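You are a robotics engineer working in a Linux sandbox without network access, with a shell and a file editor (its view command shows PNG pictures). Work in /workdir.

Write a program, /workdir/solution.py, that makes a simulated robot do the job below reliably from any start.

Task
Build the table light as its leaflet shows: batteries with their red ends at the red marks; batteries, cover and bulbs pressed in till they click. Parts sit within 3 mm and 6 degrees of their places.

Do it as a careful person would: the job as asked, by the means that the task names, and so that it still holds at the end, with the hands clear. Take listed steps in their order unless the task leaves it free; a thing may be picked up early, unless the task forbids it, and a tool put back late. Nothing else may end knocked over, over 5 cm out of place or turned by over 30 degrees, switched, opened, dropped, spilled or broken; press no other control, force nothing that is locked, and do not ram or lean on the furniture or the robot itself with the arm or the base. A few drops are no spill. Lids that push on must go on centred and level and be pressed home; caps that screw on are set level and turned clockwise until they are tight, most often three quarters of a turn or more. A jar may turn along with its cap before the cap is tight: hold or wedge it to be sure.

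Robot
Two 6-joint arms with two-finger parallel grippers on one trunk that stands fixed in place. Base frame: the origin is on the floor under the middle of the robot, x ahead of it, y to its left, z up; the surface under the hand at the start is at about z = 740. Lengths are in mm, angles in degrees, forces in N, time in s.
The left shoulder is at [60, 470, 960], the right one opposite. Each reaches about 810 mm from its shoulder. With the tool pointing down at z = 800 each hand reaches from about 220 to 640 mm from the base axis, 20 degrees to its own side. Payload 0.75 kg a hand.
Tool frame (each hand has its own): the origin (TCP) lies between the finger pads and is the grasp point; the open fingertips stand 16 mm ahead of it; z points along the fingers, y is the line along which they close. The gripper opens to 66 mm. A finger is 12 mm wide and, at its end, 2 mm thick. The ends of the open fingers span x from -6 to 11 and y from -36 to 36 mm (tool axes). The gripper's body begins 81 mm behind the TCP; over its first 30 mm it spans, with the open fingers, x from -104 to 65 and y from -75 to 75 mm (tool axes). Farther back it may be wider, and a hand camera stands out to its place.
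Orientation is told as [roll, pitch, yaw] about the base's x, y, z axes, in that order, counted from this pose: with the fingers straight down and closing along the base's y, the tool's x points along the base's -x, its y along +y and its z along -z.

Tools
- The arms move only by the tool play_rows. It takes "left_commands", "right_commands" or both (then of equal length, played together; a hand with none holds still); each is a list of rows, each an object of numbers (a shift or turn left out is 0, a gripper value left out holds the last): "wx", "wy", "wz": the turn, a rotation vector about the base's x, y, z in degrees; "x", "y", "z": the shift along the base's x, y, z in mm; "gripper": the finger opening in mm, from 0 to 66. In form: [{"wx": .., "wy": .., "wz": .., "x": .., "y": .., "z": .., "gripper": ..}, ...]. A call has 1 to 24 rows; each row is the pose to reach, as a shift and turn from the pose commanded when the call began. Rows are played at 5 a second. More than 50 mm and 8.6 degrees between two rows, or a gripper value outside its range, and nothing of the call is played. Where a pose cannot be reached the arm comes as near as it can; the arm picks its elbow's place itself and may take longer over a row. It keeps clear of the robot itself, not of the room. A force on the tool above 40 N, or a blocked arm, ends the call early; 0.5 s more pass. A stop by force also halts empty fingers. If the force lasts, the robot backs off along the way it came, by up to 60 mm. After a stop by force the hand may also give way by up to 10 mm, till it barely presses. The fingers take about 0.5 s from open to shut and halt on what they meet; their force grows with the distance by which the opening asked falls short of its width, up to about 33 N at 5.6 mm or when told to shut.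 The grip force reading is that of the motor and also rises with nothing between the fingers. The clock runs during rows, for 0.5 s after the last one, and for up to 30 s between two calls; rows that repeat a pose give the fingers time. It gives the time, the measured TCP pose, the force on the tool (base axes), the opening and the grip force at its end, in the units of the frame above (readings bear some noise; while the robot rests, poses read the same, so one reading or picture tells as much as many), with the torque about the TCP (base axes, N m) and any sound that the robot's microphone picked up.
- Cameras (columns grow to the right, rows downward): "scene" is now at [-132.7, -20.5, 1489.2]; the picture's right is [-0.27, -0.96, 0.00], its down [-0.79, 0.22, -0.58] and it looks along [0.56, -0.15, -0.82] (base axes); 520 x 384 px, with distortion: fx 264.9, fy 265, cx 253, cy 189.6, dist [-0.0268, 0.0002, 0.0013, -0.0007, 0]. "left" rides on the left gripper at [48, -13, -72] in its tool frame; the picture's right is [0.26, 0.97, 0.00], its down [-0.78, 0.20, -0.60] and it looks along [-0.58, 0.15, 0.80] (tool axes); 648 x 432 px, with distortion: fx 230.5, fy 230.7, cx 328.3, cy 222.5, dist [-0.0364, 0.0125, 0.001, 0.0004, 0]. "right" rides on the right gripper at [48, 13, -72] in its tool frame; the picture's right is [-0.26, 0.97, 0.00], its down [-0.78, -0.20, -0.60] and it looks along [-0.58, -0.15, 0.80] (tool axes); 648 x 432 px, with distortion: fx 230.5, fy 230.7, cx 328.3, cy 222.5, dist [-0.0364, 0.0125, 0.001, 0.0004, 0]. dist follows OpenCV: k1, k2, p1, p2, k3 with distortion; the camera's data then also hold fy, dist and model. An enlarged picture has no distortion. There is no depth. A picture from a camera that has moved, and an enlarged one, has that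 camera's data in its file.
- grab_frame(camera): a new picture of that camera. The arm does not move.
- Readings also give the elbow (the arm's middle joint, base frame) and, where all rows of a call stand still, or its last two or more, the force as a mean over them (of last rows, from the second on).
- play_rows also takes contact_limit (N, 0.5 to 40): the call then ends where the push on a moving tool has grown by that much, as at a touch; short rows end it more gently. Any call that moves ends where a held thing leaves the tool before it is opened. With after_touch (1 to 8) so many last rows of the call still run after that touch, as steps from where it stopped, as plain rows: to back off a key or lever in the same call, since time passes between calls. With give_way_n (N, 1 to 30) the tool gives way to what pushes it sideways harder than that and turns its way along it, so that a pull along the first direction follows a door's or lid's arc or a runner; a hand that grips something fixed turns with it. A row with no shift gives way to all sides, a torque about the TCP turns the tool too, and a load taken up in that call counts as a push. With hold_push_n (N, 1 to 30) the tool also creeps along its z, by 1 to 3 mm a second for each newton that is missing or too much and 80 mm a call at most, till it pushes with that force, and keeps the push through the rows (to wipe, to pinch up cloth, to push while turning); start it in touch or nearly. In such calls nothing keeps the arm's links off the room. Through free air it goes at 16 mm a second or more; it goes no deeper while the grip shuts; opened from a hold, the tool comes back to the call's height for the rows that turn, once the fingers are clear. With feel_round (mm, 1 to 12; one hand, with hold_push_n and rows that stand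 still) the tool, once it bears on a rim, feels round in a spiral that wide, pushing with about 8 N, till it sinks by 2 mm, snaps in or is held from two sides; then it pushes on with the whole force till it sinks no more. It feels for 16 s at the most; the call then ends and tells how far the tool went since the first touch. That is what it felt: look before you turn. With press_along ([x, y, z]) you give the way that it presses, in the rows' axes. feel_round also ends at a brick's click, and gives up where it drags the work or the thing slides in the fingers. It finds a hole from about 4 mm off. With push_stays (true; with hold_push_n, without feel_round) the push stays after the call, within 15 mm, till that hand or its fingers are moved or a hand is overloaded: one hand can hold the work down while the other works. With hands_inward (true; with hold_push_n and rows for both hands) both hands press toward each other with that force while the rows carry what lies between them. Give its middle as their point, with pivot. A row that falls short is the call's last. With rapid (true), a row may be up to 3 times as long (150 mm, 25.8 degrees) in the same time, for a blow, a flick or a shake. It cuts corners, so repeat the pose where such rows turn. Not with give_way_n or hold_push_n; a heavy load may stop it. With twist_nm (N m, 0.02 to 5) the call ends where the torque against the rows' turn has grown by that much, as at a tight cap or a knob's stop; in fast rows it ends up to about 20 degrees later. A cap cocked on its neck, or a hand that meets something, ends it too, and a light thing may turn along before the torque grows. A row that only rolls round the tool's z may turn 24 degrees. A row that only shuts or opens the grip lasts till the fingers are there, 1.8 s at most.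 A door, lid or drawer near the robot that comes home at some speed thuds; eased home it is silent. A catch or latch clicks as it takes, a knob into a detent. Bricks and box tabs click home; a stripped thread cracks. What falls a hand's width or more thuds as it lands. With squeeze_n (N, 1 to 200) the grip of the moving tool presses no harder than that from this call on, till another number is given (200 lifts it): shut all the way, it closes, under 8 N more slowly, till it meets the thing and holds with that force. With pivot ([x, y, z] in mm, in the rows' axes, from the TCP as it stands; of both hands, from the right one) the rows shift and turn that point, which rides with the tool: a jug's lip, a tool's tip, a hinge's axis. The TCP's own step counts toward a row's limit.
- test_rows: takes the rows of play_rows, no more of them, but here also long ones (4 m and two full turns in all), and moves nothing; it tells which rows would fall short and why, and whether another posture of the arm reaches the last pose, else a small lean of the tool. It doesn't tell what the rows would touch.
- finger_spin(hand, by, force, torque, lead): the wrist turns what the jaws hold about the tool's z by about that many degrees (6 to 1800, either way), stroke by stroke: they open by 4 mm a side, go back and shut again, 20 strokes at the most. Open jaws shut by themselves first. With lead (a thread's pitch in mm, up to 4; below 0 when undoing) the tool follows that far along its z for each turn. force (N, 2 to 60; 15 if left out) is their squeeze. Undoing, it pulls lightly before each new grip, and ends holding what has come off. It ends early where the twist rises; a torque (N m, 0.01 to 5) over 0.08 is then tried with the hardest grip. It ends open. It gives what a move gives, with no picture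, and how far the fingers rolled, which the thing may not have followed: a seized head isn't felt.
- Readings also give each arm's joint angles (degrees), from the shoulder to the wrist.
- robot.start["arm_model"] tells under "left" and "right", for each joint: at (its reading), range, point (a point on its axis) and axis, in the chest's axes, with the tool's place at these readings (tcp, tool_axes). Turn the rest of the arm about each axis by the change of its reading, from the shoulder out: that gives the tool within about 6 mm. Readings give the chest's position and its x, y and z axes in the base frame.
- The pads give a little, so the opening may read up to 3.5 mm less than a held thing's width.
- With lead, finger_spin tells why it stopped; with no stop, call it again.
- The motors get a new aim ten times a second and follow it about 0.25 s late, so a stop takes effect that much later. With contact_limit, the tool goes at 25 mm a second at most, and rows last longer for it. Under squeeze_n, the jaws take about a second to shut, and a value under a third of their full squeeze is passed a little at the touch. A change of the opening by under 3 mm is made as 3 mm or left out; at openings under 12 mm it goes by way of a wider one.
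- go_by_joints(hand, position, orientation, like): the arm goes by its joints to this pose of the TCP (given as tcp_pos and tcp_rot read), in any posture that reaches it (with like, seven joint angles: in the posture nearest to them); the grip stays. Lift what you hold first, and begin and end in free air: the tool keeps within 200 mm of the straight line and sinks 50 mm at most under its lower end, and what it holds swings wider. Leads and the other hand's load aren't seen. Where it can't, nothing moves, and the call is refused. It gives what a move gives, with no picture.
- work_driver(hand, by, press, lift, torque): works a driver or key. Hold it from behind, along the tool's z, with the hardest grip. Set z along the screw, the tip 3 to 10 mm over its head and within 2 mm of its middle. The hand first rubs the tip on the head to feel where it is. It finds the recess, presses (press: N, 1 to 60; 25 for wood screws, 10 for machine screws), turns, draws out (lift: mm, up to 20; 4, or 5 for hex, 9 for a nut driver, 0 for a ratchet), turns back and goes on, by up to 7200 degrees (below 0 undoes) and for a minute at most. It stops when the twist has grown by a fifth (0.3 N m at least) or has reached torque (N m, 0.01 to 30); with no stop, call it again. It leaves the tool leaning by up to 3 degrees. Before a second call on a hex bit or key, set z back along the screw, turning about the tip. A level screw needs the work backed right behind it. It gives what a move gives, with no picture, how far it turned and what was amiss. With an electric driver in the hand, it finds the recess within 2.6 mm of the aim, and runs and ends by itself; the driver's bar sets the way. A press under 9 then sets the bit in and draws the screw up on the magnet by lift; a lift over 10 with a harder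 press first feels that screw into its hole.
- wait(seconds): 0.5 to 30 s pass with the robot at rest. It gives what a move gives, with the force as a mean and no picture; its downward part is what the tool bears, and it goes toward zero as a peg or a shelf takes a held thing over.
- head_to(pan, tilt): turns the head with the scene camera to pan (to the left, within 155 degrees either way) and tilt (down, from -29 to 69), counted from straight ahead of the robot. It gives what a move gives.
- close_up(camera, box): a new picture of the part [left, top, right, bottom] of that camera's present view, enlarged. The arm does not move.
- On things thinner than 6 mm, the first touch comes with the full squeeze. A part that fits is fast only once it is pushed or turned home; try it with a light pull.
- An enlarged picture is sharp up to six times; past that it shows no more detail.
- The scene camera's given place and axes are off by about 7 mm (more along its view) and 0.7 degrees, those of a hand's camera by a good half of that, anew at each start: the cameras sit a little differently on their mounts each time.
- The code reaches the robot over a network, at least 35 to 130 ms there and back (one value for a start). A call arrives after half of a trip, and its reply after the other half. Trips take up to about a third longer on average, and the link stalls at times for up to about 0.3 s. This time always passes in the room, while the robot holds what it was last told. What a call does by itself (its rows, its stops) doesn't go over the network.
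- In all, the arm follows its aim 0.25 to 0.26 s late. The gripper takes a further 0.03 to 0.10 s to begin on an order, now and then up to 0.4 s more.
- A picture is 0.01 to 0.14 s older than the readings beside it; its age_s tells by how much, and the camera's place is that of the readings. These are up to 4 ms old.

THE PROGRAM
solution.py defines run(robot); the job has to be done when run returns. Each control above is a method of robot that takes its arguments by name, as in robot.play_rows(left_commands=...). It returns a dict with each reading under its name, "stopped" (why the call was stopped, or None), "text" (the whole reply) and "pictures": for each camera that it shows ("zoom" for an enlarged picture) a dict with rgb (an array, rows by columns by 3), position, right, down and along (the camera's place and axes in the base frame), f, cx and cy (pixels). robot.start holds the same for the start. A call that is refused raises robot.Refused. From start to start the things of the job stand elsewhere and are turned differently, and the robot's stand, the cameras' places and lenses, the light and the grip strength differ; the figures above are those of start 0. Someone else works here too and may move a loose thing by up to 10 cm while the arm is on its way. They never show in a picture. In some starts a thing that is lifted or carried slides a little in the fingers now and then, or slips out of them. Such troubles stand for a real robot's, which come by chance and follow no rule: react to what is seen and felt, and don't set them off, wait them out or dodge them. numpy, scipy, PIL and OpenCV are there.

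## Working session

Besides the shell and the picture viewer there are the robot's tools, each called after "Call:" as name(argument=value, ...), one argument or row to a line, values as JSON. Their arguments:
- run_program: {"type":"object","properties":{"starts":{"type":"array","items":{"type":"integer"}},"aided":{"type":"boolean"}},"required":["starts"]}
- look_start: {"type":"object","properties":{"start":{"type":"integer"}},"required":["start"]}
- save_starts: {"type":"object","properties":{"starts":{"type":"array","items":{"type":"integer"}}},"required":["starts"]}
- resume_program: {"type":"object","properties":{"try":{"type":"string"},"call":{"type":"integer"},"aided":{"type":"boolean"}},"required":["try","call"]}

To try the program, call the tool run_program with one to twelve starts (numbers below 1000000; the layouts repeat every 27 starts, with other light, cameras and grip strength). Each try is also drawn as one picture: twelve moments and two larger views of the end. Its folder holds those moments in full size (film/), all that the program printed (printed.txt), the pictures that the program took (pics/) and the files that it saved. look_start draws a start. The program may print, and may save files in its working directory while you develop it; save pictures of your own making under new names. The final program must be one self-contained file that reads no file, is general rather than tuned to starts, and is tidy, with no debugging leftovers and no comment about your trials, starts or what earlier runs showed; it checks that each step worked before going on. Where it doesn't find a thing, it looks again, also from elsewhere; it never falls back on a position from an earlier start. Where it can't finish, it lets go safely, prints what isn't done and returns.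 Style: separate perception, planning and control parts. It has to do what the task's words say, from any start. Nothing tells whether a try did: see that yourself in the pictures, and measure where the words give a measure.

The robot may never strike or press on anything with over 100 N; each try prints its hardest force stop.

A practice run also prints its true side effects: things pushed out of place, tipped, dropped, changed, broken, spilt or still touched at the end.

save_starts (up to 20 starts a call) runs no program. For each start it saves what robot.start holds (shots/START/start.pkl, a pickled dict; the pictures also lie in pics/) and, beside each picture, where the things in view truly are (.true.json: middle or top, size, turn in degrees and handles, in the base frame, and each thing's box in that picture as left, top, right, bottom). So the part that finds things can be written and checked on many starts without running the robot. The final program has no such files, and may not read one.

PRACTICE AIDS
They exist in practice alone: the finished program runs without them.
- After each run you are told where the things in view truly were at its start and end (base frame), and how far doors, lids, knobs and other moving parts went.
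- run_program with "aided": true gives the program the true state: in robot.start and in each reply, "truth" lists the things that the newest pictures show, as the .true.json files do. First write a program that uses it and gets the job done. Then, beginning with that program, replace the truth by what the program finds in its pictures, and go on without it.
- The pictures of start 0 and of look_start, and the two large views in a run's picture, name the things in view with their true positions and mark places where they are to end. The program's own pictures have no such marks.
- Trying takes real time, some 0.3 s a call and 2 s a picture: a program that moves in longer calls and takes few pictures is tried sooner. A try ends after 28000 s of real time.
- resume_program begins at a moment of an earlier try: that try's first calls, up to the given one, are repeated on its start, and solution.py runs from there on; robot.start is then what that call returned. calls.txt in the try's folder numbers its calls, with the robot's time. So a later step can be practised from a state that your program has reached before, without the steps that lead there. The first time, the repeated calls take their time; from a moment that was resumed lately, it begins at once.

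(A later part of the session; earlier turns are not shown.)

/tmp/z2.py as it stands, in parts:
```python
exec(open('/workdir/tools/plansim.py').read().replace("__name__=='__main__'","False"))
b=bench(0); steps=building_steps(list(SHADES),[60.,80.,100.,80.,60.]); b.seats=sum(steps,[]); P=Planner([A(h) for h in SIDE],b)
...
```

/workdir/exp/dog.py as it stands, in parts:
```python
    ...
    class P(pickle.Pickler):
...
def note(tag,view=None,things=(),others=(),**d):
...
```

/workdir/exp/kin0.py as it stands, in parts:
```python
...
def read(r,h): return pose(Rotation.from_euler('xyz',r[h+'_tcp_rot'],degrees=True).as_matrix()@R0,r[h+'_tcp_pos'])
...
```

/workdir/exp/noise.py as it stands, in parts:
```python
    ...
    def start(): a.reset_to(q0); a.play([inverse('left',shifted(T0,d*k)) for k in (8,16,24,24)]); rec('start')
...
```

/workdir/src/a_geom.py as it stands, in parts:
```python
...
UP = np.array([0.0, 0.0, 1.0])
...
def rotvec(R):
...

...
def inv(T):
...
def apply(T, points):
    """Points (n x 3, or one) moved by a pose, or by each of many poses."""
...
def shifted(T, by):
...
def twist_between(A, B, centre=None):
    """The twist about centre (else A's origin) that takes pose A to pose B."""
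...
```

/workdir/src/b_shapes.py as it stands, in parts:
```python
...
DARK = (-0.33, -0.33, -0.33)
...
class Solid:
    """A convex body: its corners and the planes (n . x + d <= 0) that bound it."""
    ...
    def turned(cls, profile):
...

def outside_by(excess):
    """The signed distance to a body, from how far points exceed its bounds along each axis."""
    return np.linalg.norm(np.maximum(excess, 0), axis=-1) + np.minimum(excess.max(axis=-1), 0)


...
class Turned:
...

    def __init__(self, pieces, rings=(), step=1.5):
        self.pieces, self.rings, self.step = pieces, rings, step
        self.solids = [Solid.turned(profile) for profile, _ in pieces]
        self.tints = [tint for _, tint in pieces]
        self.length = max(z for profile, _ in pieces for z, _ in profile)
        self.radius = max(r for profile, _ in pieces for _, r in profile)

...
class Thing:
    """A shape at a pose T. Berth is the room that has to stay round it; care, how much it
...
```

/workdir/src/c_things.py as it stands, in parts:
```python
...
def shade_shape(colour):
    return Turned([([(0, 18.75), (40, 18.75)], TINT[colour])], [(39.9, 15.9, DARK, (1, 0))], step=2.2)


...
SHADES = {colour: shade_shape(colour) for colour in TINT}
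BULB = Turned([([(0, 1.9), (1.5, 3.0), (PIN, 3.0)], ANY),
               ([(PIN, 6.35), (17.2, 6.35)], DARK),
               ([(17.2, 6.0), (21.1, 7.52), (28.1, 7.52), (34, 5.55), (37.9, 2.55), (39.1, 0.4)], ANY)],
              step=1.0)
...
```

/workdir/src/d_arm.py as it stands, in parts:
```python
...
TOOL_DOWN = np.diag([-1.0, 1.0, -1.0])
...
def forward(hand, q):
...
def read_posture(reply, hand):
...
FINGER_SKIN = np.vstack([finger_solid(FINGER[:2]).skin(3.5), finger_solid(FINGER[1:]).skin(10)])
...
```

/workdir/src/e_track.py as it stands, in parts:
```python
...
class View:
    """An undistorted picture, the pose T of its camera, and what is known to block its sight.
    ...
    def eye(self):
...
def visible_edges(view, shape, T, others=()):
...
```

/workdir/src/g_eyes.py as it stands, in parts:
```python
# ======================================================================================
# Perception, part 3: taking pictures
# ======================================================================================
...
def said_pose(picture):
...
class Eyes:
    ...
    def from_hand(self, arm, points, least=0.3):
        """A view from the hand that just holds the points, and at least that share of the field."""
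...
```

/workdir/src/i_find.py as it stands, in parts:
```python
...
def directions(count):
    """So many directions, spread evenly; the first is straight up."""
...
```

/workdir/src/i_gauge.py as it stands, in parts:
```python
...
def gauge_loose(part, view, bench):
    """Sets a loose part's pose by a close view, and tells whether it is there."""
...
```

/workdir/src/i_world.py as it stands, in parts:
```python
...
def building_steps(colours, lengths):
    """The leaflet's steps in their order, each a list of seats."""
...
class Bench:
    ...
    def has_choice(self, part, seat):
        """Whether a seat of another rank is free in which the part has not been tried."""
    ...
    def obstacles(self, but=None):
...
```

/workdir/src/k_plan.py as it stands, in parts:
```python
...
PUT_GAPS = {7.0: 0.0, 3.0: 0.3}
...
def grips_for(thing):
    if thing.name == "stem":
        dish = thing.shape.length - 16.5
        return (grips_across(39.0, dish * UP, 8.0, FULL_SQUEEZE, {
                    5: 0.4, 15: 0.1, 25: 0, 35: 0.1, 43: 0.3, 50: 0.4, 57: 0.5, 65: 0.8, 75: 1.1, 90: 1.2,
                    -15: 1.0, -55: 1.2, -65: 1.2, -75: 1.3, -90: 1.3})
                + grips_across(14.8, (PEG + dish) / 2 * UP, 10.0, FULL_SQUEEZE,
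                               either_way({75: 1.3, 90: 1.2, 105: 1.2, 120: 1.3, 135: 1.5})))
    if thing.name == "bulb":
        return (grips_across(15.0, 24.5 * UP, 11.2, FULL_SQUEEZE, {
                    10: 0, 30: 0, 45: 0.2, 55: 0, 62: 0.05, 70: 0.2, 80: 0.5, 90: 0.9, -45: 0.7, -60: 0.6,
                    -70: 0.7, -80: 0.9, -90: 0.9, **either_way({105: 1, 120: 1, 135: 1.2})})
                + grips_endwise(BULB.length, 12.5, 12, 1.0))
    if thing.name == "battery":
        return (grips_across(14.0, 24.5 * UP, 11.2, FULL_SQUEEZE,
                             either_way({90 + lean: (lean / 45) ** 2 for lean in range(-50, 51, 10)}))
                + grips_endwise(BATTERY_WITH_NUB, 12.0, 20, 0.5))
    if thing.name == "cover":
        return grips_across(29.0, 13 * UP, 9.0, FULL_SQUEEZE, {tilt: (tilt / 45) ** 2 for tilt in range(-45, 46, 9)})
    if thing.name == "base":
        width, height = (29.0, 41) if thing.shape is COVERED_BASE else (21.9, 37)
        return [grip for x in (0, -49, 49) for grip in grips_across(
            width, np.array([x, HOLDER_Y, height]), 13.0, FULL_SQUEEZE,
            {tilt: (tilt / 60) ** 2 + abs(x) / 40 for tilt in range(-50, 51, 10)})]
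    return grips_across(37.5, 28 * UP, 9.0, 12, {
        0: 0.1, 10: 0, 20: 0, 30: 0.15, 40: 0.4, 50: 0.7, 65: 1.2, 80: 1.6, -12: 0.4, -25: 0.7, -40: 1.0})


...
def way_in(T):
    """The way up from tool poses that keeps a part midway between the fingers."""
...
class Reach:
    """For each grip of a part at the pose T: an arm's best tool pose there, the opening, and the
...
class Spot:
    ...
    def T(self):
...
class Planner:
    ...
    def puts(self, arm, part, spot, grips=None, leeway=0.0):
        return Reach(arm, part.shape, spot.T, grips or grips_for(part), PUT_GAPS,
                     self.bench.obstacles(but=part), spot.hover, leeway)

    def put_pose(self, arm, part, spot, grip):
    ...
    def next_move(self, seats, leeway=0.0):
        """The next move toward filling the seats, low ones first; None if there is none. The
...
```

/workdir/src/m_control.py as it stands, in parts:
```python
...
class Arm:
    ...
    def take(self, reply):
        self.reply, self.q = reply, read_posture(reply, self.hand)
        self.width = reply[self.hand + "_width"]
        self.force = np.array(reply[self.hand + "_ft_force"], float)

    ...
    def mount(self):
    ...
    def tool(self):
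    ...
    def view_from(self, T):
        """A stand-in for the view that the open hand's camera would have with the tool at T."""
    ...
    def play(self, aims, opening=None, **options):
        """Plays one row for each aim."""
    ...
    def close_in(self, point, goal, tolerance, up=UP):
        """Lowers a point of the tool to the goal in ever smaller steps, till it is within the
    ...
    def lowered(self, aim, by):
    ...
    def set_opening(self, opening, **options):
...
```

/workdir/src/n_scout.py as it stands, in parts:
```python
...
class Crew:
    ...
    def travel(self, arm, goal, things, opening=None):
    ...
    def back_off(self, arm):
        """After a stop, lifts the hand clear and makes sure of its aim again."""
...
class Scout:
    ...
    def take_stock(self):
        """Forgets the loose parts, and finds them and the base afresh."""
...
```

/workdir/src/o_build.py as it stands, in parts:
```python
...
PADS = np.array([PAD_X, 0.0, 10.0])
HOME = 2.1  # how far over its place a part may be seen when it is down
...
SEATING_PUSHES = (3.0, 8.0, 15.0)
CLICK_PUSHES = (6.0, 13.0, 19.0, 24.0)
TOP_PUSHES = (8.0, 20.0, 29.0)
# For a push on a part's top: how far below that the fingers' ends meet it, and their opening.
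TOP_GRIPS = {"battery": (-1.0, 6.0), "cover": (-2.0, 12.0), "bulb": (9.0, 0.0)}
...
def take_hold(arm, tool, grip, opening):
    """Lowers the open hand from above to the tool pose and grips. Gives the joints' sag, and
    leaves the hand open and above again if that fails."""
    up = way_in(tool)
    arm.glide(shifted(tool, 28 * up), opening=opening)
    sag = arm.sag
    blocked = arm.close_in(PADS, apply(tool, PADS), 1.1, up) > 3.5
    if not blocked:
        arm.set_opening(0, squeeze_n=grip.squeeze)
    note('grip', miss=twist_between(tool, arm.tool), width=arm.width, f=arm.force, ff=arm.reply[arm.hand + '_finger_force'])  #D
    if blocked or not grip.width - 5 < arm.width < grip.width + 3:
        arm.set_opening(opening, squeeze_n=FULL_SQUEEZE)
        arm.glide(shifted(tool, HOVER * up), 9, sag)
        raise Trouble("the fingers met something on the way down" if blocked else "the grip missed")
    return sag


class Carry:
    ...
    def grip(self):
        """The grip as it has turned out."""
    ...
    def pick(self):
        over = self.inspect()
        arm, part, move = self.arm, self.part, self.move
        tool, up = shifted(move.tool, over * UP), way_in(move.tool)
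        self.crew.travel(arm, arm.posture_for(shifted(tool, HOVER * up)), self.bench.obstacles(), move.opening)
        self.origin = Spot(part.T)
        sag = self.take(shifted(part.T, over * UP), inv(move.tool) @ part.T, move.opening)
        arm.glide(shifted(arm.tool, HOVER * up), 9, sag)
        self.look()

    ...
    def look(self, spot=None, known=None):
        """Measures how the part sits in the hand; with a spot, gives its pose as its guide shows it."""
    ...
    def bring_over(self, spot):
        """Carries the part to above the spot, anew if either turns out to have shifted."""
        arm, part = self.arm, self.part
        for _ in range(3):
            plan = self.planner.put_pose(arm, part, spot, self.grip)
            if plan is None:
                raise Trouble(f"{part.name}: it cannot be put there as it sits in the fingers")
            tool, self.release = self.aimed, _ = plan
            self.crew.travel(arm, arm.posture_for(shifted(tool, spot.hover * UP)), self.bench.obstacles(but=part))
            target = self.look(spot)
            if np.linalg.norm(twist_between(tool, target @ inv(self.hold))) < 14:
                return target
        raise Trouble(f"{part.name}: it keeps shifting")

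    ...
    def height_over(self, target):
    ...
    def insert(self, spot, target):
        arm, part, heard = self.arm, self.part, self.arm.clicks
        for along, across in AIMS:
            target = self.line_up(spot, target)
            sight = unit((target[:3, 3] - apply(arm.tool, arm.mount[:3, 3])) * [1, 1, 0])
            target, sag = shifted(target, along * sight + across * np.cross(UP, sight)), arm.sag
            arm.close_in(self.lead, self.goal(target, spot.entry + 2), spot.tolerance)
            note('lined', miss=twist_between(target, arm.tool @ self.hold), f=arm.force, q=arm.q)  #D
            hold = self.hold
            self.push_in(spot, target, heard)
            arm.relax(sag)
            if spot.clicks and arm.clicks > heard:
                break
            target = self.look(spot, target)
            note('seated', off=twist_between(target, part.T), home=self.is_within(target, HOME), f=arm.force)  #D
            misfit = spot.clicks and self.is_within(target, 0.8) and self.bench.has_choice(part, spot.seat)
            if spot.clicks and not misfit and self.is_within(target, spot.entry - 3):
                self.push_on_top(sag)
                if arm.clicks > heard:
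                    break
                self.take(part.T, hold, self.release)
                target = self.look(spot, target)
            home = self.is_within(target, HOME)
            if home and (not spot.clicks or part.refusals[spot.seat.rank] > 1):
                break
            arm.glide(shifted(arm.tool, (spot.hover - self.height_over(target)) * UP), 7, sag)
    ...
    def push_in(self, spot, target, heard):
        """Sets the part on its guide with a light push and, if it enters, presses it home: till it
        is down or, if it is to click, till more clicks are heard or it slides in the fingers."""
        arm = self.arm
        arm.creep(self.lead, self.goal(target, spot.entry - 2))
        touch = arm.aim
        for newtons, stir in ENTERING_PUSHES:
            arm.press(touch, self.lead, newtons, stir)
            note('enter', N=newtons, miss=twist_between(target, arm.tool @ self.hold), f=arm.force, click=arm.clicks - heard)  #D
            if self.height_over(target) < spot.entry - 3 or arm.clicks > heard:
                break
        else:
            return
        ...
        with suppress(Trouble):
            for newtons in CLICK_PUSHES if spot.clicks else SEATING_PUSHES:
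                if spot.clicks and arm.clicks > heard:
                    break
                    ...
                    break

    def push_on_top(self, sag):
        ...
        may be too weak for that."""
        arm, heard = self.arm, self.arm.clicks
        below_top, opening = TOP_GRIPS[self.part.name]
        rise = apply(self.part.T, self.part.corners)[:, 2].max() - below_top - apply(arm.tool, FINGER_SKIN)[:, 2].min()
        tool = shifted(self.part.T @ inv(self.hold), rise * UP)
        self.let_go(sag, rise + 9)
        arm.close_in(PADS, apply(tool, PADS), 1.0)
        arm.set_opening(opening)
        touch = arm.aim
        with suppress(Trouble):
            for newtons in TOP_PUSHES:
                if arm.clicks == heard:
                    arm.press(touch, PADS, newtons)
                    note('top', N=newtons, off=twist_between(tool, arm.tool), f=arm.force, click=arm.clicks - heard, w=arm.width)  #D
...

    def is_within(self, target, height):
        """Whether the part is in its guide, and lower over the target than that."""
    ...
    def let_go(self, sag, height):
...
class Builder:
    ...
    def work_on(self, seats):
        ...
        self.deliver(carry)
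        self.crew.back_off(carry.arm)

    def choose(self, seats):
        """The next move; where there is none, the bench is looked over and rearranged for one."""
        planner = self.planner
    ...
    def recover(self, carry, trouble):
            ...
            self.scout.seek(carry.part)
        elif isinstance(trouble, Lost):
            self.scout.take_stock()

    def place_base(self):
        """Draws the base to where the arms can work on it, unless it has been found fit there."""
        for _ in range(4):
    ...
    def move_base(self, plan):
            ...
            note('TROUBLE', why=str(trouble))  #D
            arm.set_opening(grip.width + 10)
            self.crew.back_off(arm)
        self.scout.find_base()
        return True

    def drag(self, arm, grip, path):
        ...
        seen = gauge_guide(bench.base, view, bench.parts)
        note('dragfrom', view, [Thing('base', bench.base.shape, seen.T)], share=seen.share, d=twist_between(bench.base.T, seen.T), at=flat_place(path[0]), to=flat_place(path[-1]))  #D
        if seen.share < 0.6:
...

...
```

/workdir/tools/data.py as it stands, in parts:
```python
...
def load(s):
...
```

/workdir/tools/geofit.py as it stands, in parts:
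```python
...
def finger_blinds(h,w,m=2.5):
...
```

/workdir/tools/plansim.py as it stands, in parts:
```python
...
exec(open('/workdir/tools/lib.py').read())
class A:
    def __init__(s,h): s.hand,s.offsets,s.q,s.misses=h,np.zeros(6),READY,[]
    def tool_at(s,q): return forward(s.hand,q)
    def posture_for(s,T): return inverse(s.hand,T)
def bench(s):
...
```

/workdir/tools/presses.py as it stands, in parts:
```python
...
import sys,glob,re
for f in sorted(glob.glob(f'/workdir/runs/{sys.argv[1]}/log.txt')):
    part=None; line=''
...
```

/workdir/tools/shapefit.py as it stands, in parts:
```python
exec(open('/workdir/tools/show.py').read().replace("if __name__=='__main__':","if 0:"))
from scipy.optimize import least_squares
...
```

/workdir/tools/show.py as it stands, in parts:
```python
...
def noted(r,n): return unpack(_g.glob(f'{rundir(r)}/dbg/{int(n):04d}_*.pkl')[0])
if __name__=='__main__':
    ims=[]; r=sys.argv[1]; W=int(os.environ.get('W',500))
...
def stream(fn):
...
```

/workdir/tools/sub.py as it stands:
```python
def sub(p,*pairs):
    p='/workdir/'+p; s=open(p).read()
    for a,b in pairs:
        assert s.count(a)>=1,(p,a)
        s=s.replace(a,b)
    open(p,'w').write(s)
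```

View /workdir/v/a.png

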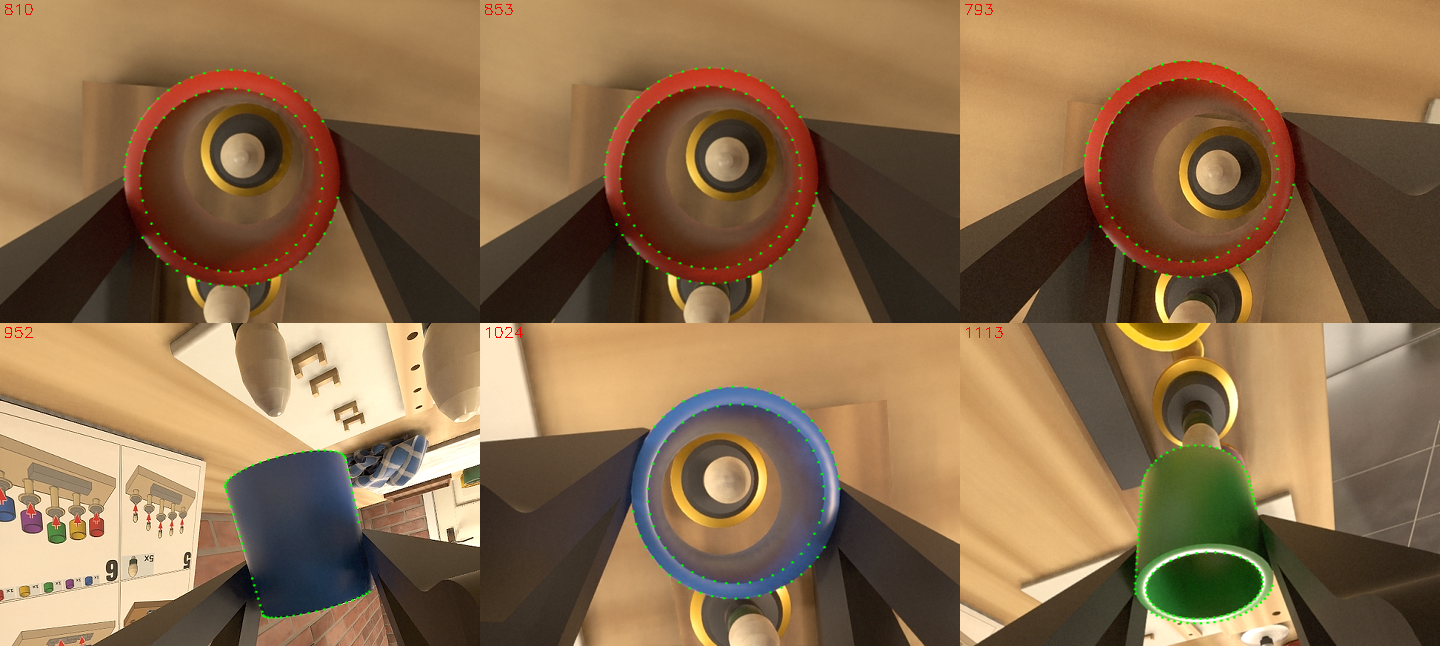

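```bash
cd /workdir; python3 - <<'E'
exec(open('tools/sub.py').read())
sub('src/b_shapes.py',
('''def outside_by(excess):''','''class Tube(Solid):
    """A round body with a bore along its z, through which one can see."""

    def __init__(self, length, radius, bore):
        super().__init__(Solid.turned([(0, radius), (length, radius)]).corners)
        self.length, self.bore = length, bore

    def hides(self, points, eye, swell):
        way = points - eye
        shares = np.clip((np.array([0, self.length]) - eye[2]) / np.where(way[:, 2:] == 0, 1e-9, way[:, 2:]), 0, 1)
        ends = eye[:2] + shares[..., None] * way[:, None, :2]
        return super().hides(points, eye, swell) & (np.linalg.norm(ends, axis=2).max(axis=1) > self.bore - 0.8)


def outside_by(excess):'''),
('''    def __init__(self, pieces, rings=(), step=1.5):
        self.pieces, self.rings, self.step = pieces, rings, step
        self.solids = [Solid.turned(profile) for profile, _ in pieces]
''','''    def __init__(self, pieces, rings=(), step=1.5, solids=None):
        self.pieces, self.rings, self.step = pieces, rings, step
        self.solids = solids or [Solid.turned(profile) for profile, _ in pieces]
'''))
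sub('src/c_things.py',
("[(39.9, 15.9, DARK, (1, 0))], step=2.2)","[(39.9, 15.9, DARK, (1, 0))], step=2.2,\n                  solids=[Tube(40, 18.75, 15.9)])"))
E
grep -n "met_at\|\.hides(" src/*.py; cat > /tmp/v.py <<'E'
exec(open('/workdir/tools/show.py').read().replace("__name__=='__main__'","False"))
D=noted('028_2',810); v=D['view']; hand,q,said=v.source; mount=inv(forward(hand,q))@said; print(hand,v.f,v.size,mount[:3,3])
import pickle
st=pickle.load(open('/workdir/shots/0/start.pkl','rb')); lens=st['pictures'][hand]
steps=building_steps(list(SHADES),[60.,80.,100.,80.,60.])
for name,k,st_ in (('shade',4,2),('bulb',3,2)):
  seat=steps[k][2]; stem=Thing('stem',seat.on.shape,seat.on.T); bulb=Thing('bulb',BULB,steps[3][2].T)
  for g in grips_for(Thing(seat.name,seat.shape,seat.T)):
    o=[]
    for h in (seat.clear+28,seat.clear+13,2):
        part=Thing(seat.name,seat.shape,shifted(seat.T,h*UP)); tool=part.T@g.T
        if tool[2,2]>.05: continue
        vv=View(lens['rgb'],1.1*lens['f'],(lens['cx'],lens['cy']),tool@mount,finger_blinds(mount,g.width))
        o.append(len(visible_edges(vv,stem.shape,stem.T,[part]+[bulb]*(k==4))))
    print(name,np.round(rotvec(TOOL_DOWN@g.T[:3,:3])[1]),g.cost,o)
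E
python3 /tmp/v.py; cat src/g_eyes.py
```

```text
src/b_shapes.py:50:    def met_at(self, points, eye, swell):
src/b_shapes.py:61:        return self.met_at(points, eye, swell) < 1
src/b_shapes.py:75:        return super().hides(points, eye, swell) & (np.linalg.norm(ends, axis=2).max(axis=1) > self.bore - 0.8)
src/b_shapes.py:123:        rows = rows[~solid.hides(rows[:, :3], eye, -0.15)]
src/b_shapes.py:127:            behind = solid.hides(beyond + 60 * unit(beyond - eye), eye, 0.0)
src/e_track.py:56:            seen &= ~solid.hides(local, np.zeros(3), 0.0)
src/e_track.py:72:                    out[near] |= solid.hides(local, local_eye, swell)
src/h_paint.py:57:        met = [solid.met_at(apply(inv(thing.T), far), apply(inv(thing.T), view.eye), 0.0)
src/j_room.py:137:        seen[seen] = ~blind.hides(local[seen], np.zeros(3), 0.0)
right 574.4 [648 436] [ 47.91  12.8  -71.77]
shade 0.0 0.1 [81, 75, 48]
shade -10.0 0 [114, 104, 78]
shade -20.0 0 [131, 140, 98]
shade -30.0 0.15 [72, 96, 107]
shade -40.0 0.4 [31, 55, 97]
shade -50.0 0.7 [0, 25, 87]
shade -65.0 1.2 [0, 0, 92]
shade -80.0 1.6 [0, 0, 102]
shade 12.0 0.4 [91, 90, 28]
shade 25.0 0.7 [97, 93, 0]
shade 40.0 1.0 [87, 87, 21]
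bulb -10.0 0 [162, 157, 137]
bulb -30.0 0 [169, 182, 181]
bulb -45.0 0.2 [114, 141, 150]
bulb -55.0 0 [76, 122, 144]
bulb -62.0 0.05 [60, 112, 146]
bulb -70.0 0.2 [45, 99, 142]
bulb -80.0 0.5 [32, 87, 136]
bulb -90.0 0.9 [27, 73, 134]
bulb 45.0 0.7 [50, 36, 25]
bulb 60.0 0.6 [85, 65, 37]
bulb 70.0 0.7 [103, 95, 53]
bulb 80.0 0.9 [121, 124, 66]
bulb 90.0 0.9 [129, 129, 83]
bulb -105.0 1.0 []
bulb 105.0 1.0 []
bulb -120.0 1.0 []
bulb 120.0 1.0 []
bulb -135.0 1.2 []
bulb 135.0 1.2 []
bulb -69.0 1.0 [67, 73, 103]
bulb -69.0 1.0 [90, 88, 106]


# ======================================================================================
# Perception, part 3: taking pictures
# ======================================================================================

OVERVIEW_FOCAL = 1300.0
# The bench as rows of (x range, y range, height), for the scene camera to cover.
OVERVIEW_ROWS = [((170, 420), (-580, 540), 750), ((420, 760), (-640, 560), 750)]


def said_pose(picture):
    U, _, V = np.linalg.svd(np.c_[picture["right"], picture["down"], picture["along"]])
    return pose(U @ V, picture["position"])


def pixel_of(lens, slopes):
    """Where rays (x/z, y/z) fall in a camera's plain picture."""
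    k = np.r_[lens.get("dist", np.zeros(5))]
    r2 = (slopes ** 2).sum(axis=-1, keepdims=True)
    return lens["f"] * slopes * (1 + k[0] * r2 + k[1] * r2 ** 2) + (lens["cx"], lens["cy"])


def slopes_to(T, points):
    local = apply(inv(T), points)
    return local[..., :2] / np.maximum(local[..., 2:], 10.0)


class Eyes:
    """Turns the cameras' pictures into calibrated views."""

    def __init__(self, robot, calibration):
        self.robot, self.calibration = robot, calibration
        self.lens = robot.start["pictures"]

    def _close_up(self, camera, middle, width):
        """An enlargement of so many pixels' width round the middle."""
        size = np.array(self.lens[camera]["rgb"].shape[1::-1])
        box = np.round(size * np.clip(width / size[0], 1 / 6, 1.0)).astype(int)
        corner = np.clip(np.round(middle - box / 2), 0, size - box).astype(int)
        reply = self.robot.close_up(camera=camera, box=[*corner.tolist(), *(corner + box).tolist()])
        return reply["pictures"]["zoom"]

    def _close_up_of(self, camera, T, points, least):
        lens = self.lens[camera]
        size = np.array(lens["rgb"].shape[1::-1])
        pixels = np.clip(pixel_of(lens, np.clip(slopes_to(T, points), -2, 2)), 0, size)
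        lo, hi = pixels.min(axis=0), pixels.max(axis=0)
        return self._close_up(camera, (lo + hi) / 2, max(((hi - lo) / size).max(), least) * size[0])

    def _view(self, picture, source=None, blinds=()):
        source = source or ("scene", None, said_pose(picture))
        return View(picture["rgb"], picture["f"], (picture["cx"], picture["cy"]),
                    self.calibration.camera(source), blinds, source)

    def from_hand(self, arm, points, least=0.3):
        """A view from the hand that just holds the points, and at least that share of the field."""
        picture = self._close_up_of(arm.hand, arm.tool @ arm.mount, points, least)
        source = (arm.hand, arm.q, forward(arm.hand, arm.q) @ arm.said_mount)
        note('~drift', hand=arm.hand, d=twist_between(source[2], said_pose(picture)))  #D
        return self._view(picture, source, finger_blinds(arm.mount, arm.width))

    def from_head(self, points):
        T = self.calibration.camera(("scene", None, said_pose(self.whole)))
        return self._view(self._close_up_of("scene", T, points, 0.0))

    def aim_head(self, pan, tilt):
        self.robot.head_to(pan=pan, tilt=tilt)
        self.whole = self.robot.grab_frame(camera="scene")["pictures"]["scene"]

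    def overview(self):
        """The whole bench, stitched from enlargements of the scene camera's picture."""
        width = self.whole["rgb"].shape[1] * self.whole["f"] / OVERVIEW_FOCAL
        tiles = []
        for xs, ys, z in OVERVIEW_ROWS:
            corners = [(x, y, z) for x in xs for y in ys]
            pixels = pixel_of(self.whole, slopes_to(said_pose(self.whole), corners))
            lo, hi = pixels.min(axis=0), pixels.max(axis=0)
            count = int(np.ceil((hi[0] - lo[0]) / (0.93 * width)))
            for u in np.linspace(lo[0] + width / 2, hi[0] - width / 2, count):
                tiles.append(self._close_up("scene", np.array([u, (lo[1] + hi[1]) / 2]), width))
        return self._view(stitch(tiles, self.whole))


def stitch(tiles, whole):
    """One picture from enlargements of the whole one, each brought to the whole one's colours."""
    spans = [(np.array([[0, 0], tile["rgb"].shape[1::-1]]) - (tile["cx"], tile["cy"])) / tile["f"]
             for tile in tiles]
    lo, hi = np.min(spans, axis=(0, 1)), np.max(spans, axis=(0, 1))
    size, centre = tuple(((hi - lo) * OVERVIEW_FOCAL).astype(int).tolist()), -lo * OVERVIEW_FOCAL
    rgb = np.zeros((size[1], size[0], 3), np.uint8)
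    for tile, span in zip(tiles, spans):
        (u0, v0), (u1, v1) = np.maximum(np.round(pixel_of(whole, span)), 0).astype(int)
        gain = whole["rgb"][v0:v1, u0:u1].mean(axis=(0, 1)) / tile["rgb"].mean(axis=(0, 1))
        k = OVERVIEW_FOCAL / tile["f"]
        M = np.c_[k * np.eye(2), centre - k * np.array([tile["cx"], tile["cy"]])]
        inside = cv2.warpAffine(np.full(tile["rgb"].shape[:2], 255, np.uint8), M, size) == 255
        rgb[inside] = cv2.warpAffine(np.clip(tile["rgb"] * gain, 0, 255), M, size)[inside]
    return dict(tiles[0], rgb=rgb, f=OVERVIEW_FOCAL, cx=centre[0], cy=centre[1])
```

```bash
cd /workdir; cat > /tmp/c.py <<'E'
exec(open('/workdir/tools/show.py').read().replace("__name__=='__main__'","False"))
import re,glob
for d in sorted(glob.glob('/workdir/runs/028_start*')):
    L=open(d+'/log.txt').read().split('\n'); 
    try: D={n:(t,x) for n,t,x in stream(d+'/dbg/data.pkl')}
    except Exception as e: print(d,e); continue
    for i,l in enumerate(L):
        m=re.match(r'(\d+) .* grip miss=\[(\S+) (\S+) (\S+) .*width=(\S+) f=(.*) ff=(\S+)',l)
        if m and float(m.group(7))<2:
            n=int(m.group(1)); mv=[x for x in L[:i] if ' MOVE ' in x or 'dragfrom' in x][-1]
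            print(d[-7:],l[:110],'|',mv.split(' ',3)[3][:50])
            print('    ',' '.join(f"{-D[k][1]['miss'][2]:.1f}/{-D[k][1]['shift'][2]:.1f}>{D[k][1]['left'][2]-D[k][1]['miss'][2]:.1f}" for k in range(n-11,n) if k in D and D[k][0]=='~creep'), D[n-2][1].get('lag') if n-2 in D else '')
E
python3 /tmp/c.py
```

```text
_start0 72 c79 131s grip miss=[-0.3 -0.4 3.7 1.6 0.4 1.3] width=31.90 f=[-0.8 3.0 -0.1] ff=0.00 | dragfrom share=0.95 d=[0.7 -0.1 0.2 0.1 0.2 -0.0] 
     12.0/8.1>9.3 9.6/4.2>5.3 6.7/7.3>6.3 3.2/-11.2>-5.9 6.4/3.6>7.4 2.3/-0.5>-0.1 2.4/-0.8>-0.7 2.8/0.8>-0.2 2.9/-0.6>-0.2 [-0.04 -1.32 -1.39 -0.1   0.12 -0.56]
_start0 133 c162 246s grip miss=[1.4 0.6 5.4 -0.1 -0.1 0.7] width=50.80 f=[-8.0 -7.6 2.6] ff=0.10 | MOVE part=stem at=[637 -11.0 770] arm=right cost=1
     12.0/14.3>15.2 8.0/9.8>10.9 1.9/4.0>3.4 -1.6/-8.5>-1.3 -0.2/-1.3>-0.3 0.1/0.4>2.8 -2.7/-12.2>-6.0 2.8/0.6>0.5 2.5/13.0>-2.7 [-0.29 -0.43 -1.61  0.48 -0.22 -0.29]
start11 403 c354 481s grip miss=[1.8 -0.6 4.2 0.8 1.6 0.1] width=50.80 f=[-0.6 0.6 -3.6] ff=0.00 | MOVE part=stem at=[284 308 757] arm=left cost=7.46
     12.0/13.0>12.9 10.7/11.3>11.0 4.7/5.4>5.1 1.6/1.5>1.0 0.6/-2.2>-1.3 1.9/-5.5>-0.7 2.4/-0.6>-0.5 2.7/-0.1>-0.7 3.1/-0.1>-0.6 [-0.15 -0.85 -0.82 -0.12 -0.   -0.03]
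start13 143 c133 194s grip miss=[0.6 -0.3 3.5 0.5 1.0 0.8] width=20.00 f=[-0.1 0.5 -1.1] ff=0.10 | MOVE part=battery at=[518 449 744] arm=left cost=2
     12.2/12.5>13.0 8.8/7.0>9.2 3.9/4.2>2.4 2.5/-7.8>-0.4 2.8/0.1>-0.1 2.8/-0.1>-0.1 2.9/-0.3>-0.1 2.9/0.3>-0.1 3.0/-0.5>-0.0 [-0.27 -1.1  -0.8   0.07  0.38 -0.26]
start14 474 c406 529s grip miss=[0.6 -2.0 5.6 -0.1 -0.1 -1.1] width=26.20 f=[-4.9 1.6 9.1] ff=0.10 | MOVE part=bulb at=[506 291 756] arm=left cost=1.51
     12.0/12.1>12.4 9.4/10.0>9.4 4.2/3.6>0.2 [-0.6   0.17 -0.17 -0.55 -0.54  0.77]
start19 100 c84 144s grip miss=[1.2 -0.6 7.2 0.3 -0.2 -0.5] width=51.50 f=[-3.5 3.3 9.0] ff=1.40 | MOVE part=bulb at=[498 159 748] arm=left cost=2.60
     12.0/12.7>11.9 11.9/9.5>12.9 5.0/5.3>-0.2 5.1/0.9>0.2 [ 0.02 -0.16 -0.2   0.14 -0.75 -0.07]
start19 112 c93 161s grip miss=[1.1 -0.7 7.2 0.4 0.1 0.6] width=51.50 f=[4.1 -4.0 8.2] ff=1.50 | MOVE part=bulb at=[500 159 747] arm=left cost=3.16
     12.1/10.8>14.7 10.5/10.2>9.3 5.3/3.6>0.6 [-0.18 -0.77  0.42 -0.2  -0.85  0.54]
start19 152 c130 217s grip miss=[2.9 -2.9 31.8 -1.9 -2.0 0.4] width=62.20 f=[0.0 2.9 18.1] ff=1.30 | MOVE part=battery at=[465 155 747] arm=left cost=4
     2.5/-0.0>-0.1 2.5/0.1>-0.1 12.1/18.0>0.7 [ 0.1   0.81  0.6   0.21 -0.73 -0.77]
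_start2 587 c515 683s grip miss=[-1.0 0.5 3.5 0.2 0.3 0.0] width=21.20 f=[-3.4 0.7 14.3] ff=0.00 | MOVE part=bulb at=[277 240 747] arm=left cost=2.92
     12.0/12.7>12.9 8.9/9.3>9.1 3.9/4.0>1.6 3.0/1.2>0.1 [-0.07  0.35 -0.09 -0.48 -0.73  0.76]
_start2 603 c528 701s grip miss=[0.1 -1.4 3.7 -0.0 0.1 -0.1] width=21.20 f=[-5.4 1.9 8.4] ff=0.10 | MOVE part=bulb at=[422 170 747] arm=left cost=3.23
     12.1/11.0>13.8 9.7/10.1>9.0 4.7/1.4>3.2 3.0/5.0>-0.1 3.0/1.2>0.1 2.9/-1.3>-0.0 3.0/2.4>0.0 [-0.38 -0.27 -0.14 -0.32 -0.62 -0.28]
start21 112 c111 175s grip miss=[-0.2 -0.8 6.4 -0.2 -0.1 -0.4] width=25.60 f=[-1.9 1.6 14.6] ff=0.10 | MOVE part=battery at=[332 129 747] arm=left cost=1
     12.0/11.8>13.4 9.0/9.9>7.9 4.6/4.4>0.2 [-0.35  0.39 -0.11  0.05 -0.68 -0.5 ]
_start4 529 c462 644s grip miss=[2.5 -0.4 4.1 0.4 -0.0 0.8] width=26.40 f=[1.0 0.4 12.3] ff=0.10 | MOVE part=bulb at=[431 337 756] arm=left cost=1.15
     12.0/12.9>14.2 7.7/4.5>7.5 3.6/7.0>0.7 [ 0.42 -0.17  0.45  0.05 -0.75  0.39]
```

```bash
cd /workdir; python3 - <<'E'
exec(open('tools/sub.py').read())
sub('src/m_control.py',
('''        self.width = reply[self.hand + "_width"]
''','''        self.width, self.squeeze = reply[self.hand + "_width"], reply[self.hand + "_finger_force"]
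'''))
sub('src/o_build.py',
('''    sag = arm.sag
    blocked = arm.close_in(PADS, apply(tool, PADS), 1.1, up) > 3.5
''','''    sag, free, goal = arm.sag, arm.force, apply(tool, PADS)
    over = arm.close_in(PADS, goal, 1.1, up)
    if 2 < over < 8 and (arm.force - free) @ up < 5:
        arm.play([arm.lowered(arm.aim, over)] * 2)
    blocked = (apply(arm.tool, PADS) - goal) @ up > 3.5
'''),
("            tool, self.release = self.aimed, _ = plan\n            self.crew.travel(arm, arm.posture_for(shifted(tool, spot.hover * UP)), self.bench.obstacles(but=part))\n            target = self.look(spot)\n            if np.linalg.norm(twist_between(tool, target @ inv(self.hold))) < 14:",
 "            self.aimed, self.release = plan\n            self.crew.travel(arm, arm.posture_for(shifted(self.aimed, spot.hover * UP)), self.bench.obstacles(but=part))\n            target = self.look(spot)\n            if np.linalg.norm(twist_between(self.aimed, target @ inv(self.hold))) < 14:"),
('''CLICK_PUSHES = (6.0, 13.0, 19.0, 24.0)
''','''CLICK_PUSHES = (0.2, 0.45, 0.66)  # as shares of the fingers' squeeze: beyond that a part slides
'''),
('''            target = self.look(spot, target)
            note('seated', off=twist_between(target, part.T), home=self.is_within(target, HOME), f=arm.force)  #D
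            misfit = spot.clicks and self.is_within(target, 0.8) and self.bench.has_choice(part, spot.seat)
            if spot.clicks and not misfit and self.is_within(target, spot.entry - 3):
''','''            slid = max(-self.height_over(target), 0.0)
            self.hold = inv(arm.tool) @ shifted(arm.tool @ self.hold, slid * UP)
            target = self.look(spot, target)
            note('seated', off=twist_between(target, part.T), home=self.is_within(target, HOME), f=arm.force, slid=slid)  #D
            misfit = spot.clicks and self.is_within(target, 0.8) and self.bench.has_choice(part, spot.seat)
            if spot.clicks and (slid > 2 or not misfit) and self.is_within(target, spot.entry - 3):
'''),
('''            for newtons in CLICK_PUSHES if spot.clicks else SEATING_PUSHES:
''','''            for newtons in arm.squeeze * np.array(CLICK_PUSHES) if spot.clicks else SEATING_PUSHES:
'''),
('''        arm, heard = self.arm, self.arm.clicks
        below_top, opening = TOP_GRIPS[self.part.name]
        rise = apply(self.part.T, self.part.corners)[:, 2].max() - below_top - apply(arm.tool, FINGER_SKIN)[:, 2].min()
        tool = shifted(self.part.T @ inv(self.hold), rise * UP)
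        self.let_go(sag, rise + 9)
        arm.close_in(PADS, apply(tool, PADS), 1.0)
        arm.set_opening(opening)
        touch = arm.aim
        with suppress(Trouble):
            for newtons in TOP_PUSHES:
                if arm.clicks == heard:
''','''        arm, part, heard = self.arm, self.part, self.arm.clicks
        below_top, opening = TOP_GRIPS[part.name]
        rise = apply(part.T, part.corners)[:, 2].max() - below_top - apply(arm.tool, FINGER_SKIN)[:, 2].min()
        tool, centre = shifted(arm.tool, rise * UP), part.centre
        self.let_go(sag, rise + 12)
        view = self.crew.eyes.from_hand(arm, centre + (part.reach + 14) * directions(30))
        gauge_loose(part, view, self.bench)
        note('topfrom', d=part.centre - centre)  #D
        tool = shifted(tool, (part.centre - centre) * [1, 1, 0])
        arm.close_in(PADS, apply(tool, PADS), 1.0)
        arm.set_opening(opening)
        touch = arm.aim
        with suppress(Trouble):
            for newtons in TOP_PUSHES:
                if arm.clicks == heard and arm.tool[2, 3] > tool[2, 3] - 7:
'''),
('''                self.crew.back_off(carry.arm)
                if isinstance(trouble, Lost) and spot.seat and searches:''','''                self.crew.back_off(carry.arm)
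                if not isinstance(trouble, Misfit):
                    carry.arm.misses.append(carry.aimed)
                if isinstance(trouble, Lost) and spot.seat and searches:'''),
('''        elif isinstance(trouble, Lost):
            self.scout.take_stock()
''','''        elif isinstance(trouble, Lost):
            self.scout.take_stock()
        else:
            arm.misses.append(carry.aimed)
'''),
('''        tool, up = shifted(move.tool, over * UP), way_in(move.tool)
''','''        self.aimed = tool = shifted(move.tool, over * UP)
        up = way_in(tool)
'''),
('''            arm.set_opening(grip.width + 10)
            self.crew.back_off(arm)
''','''            arm.misses.append(path[0] @ grip.T)
            arm.set_opening(grip.width + 10)
            self.crew.back_off(arm)
'''))
sub('src/k_plan.py',
('''        return Reach(arm, part.shape, spot.T, grips or grips_for(part), PUT_GAPS,
                     self.bench.obstacles(but=part), spot.hover, leeway)
''','''        reach = Reach(arm, part.shape, spot.T, grips or grips_for(part), PUT_GAPS,
                      self.bench.obstacles(but=part), spot.hover, leeway)
        if spot.guide and spot.guide.name == "stem":
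            others = [Thing(part.name, part.shape, shifted(spot.T, spot.hover * UP)), *self.bench.riders]
            others.remove(spot.guide)
            for i in np.flatnonzero(np.isfinite(reach.costs)):
                view = arm.view_from(shifted(reach.tools[i], spot.hover * UP))
                shown = len(visible_edges(view, spot.guide.shape, spot.guide.T, others))
                reach.costs[i] += 3 * np.exp(-shown / 20) if shown > 24 - 2 * leeway else np.inf
        return reach
'''),
("0: 0.1, 10: 0, 20: 0, 30: 0.15, 40: 0.4, 50: 0.7, 65: 1.2, 80: 1.6, -12: 0.4, -25: 0.7, -40: 1.0})","0: 0.1, 10: 0, 20: 0, 30: 0.15, 40: 0.4, 50: 0.9, 65: 1.2, 80: 1.6, -12: 0.4, -25: 0.7, -40: 0.85, -55: 1.2})"))
sub('tools/plansim.py',("    def tool_at(s,q)","    def view_from(s,T):\n        L=ST['pictures'][s.hand]; m=inv(forward(s.hand,read_posture(ST,s.hand)))@said_pose(L); return View(L['rgb'],1.1*L['f'],(L['cx'],L['cy']),T@m,finger_blinds(m,66.))\n    def tool_at(s,q)"),("class A:","ST=pickle.load(open('/workdir/shots/0/start.pkl','rb'))\nclass A:"))
E
cat > /tmp/z3.py <<'E'
exec(open('/tmp/z2.py').read().split("p=[p for")[0])
t0=time.time(); m=P.next_move(steps[0]); print(m and (m.cost,m.part.centre,m.spot.T[:3,3]),time.time()-t0)
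E
python3 /tmp/z3.py; tools/ps.sh 0 1 2 3 4 5
```

```text
(np.float64(5.673395328768367), array([642.4 , 211.88, 751.1 ]), array([342.25,  68.5 , 774.  ])) 3.5073559284210205
0: [ 514. -184.  163.] c28 drag r [ 402. -109.  178.] c11 >batL6.4 >batL5.1 >bulL5.4 >bulR5.7e >bulL6.1 78s
1: [365. -33. 170.] c2 >steL5.4 bulL5.4 bulR5.3 >bulL5.8e 87s
2: [ 498.   14. -148.] c8 drag l [ 402.    7. -178.] c2 >batL6.5e bulL3.8 bulL4.7 72s
3: [ 558.   14. -178.] c26 drag l [ 474.   16. -163.] c4 bulL3.2 >bulL6.8 >redR9.5 >redL6.0 redL3.5 65s
4: [551. -28.  94.] c27 drag r [330. -22.  94.] c2 >bulL5.4e 92s
5: [458. -25. -23.] c4 >steL4.8 bulL3.2 >bulL5.6e 63s
```

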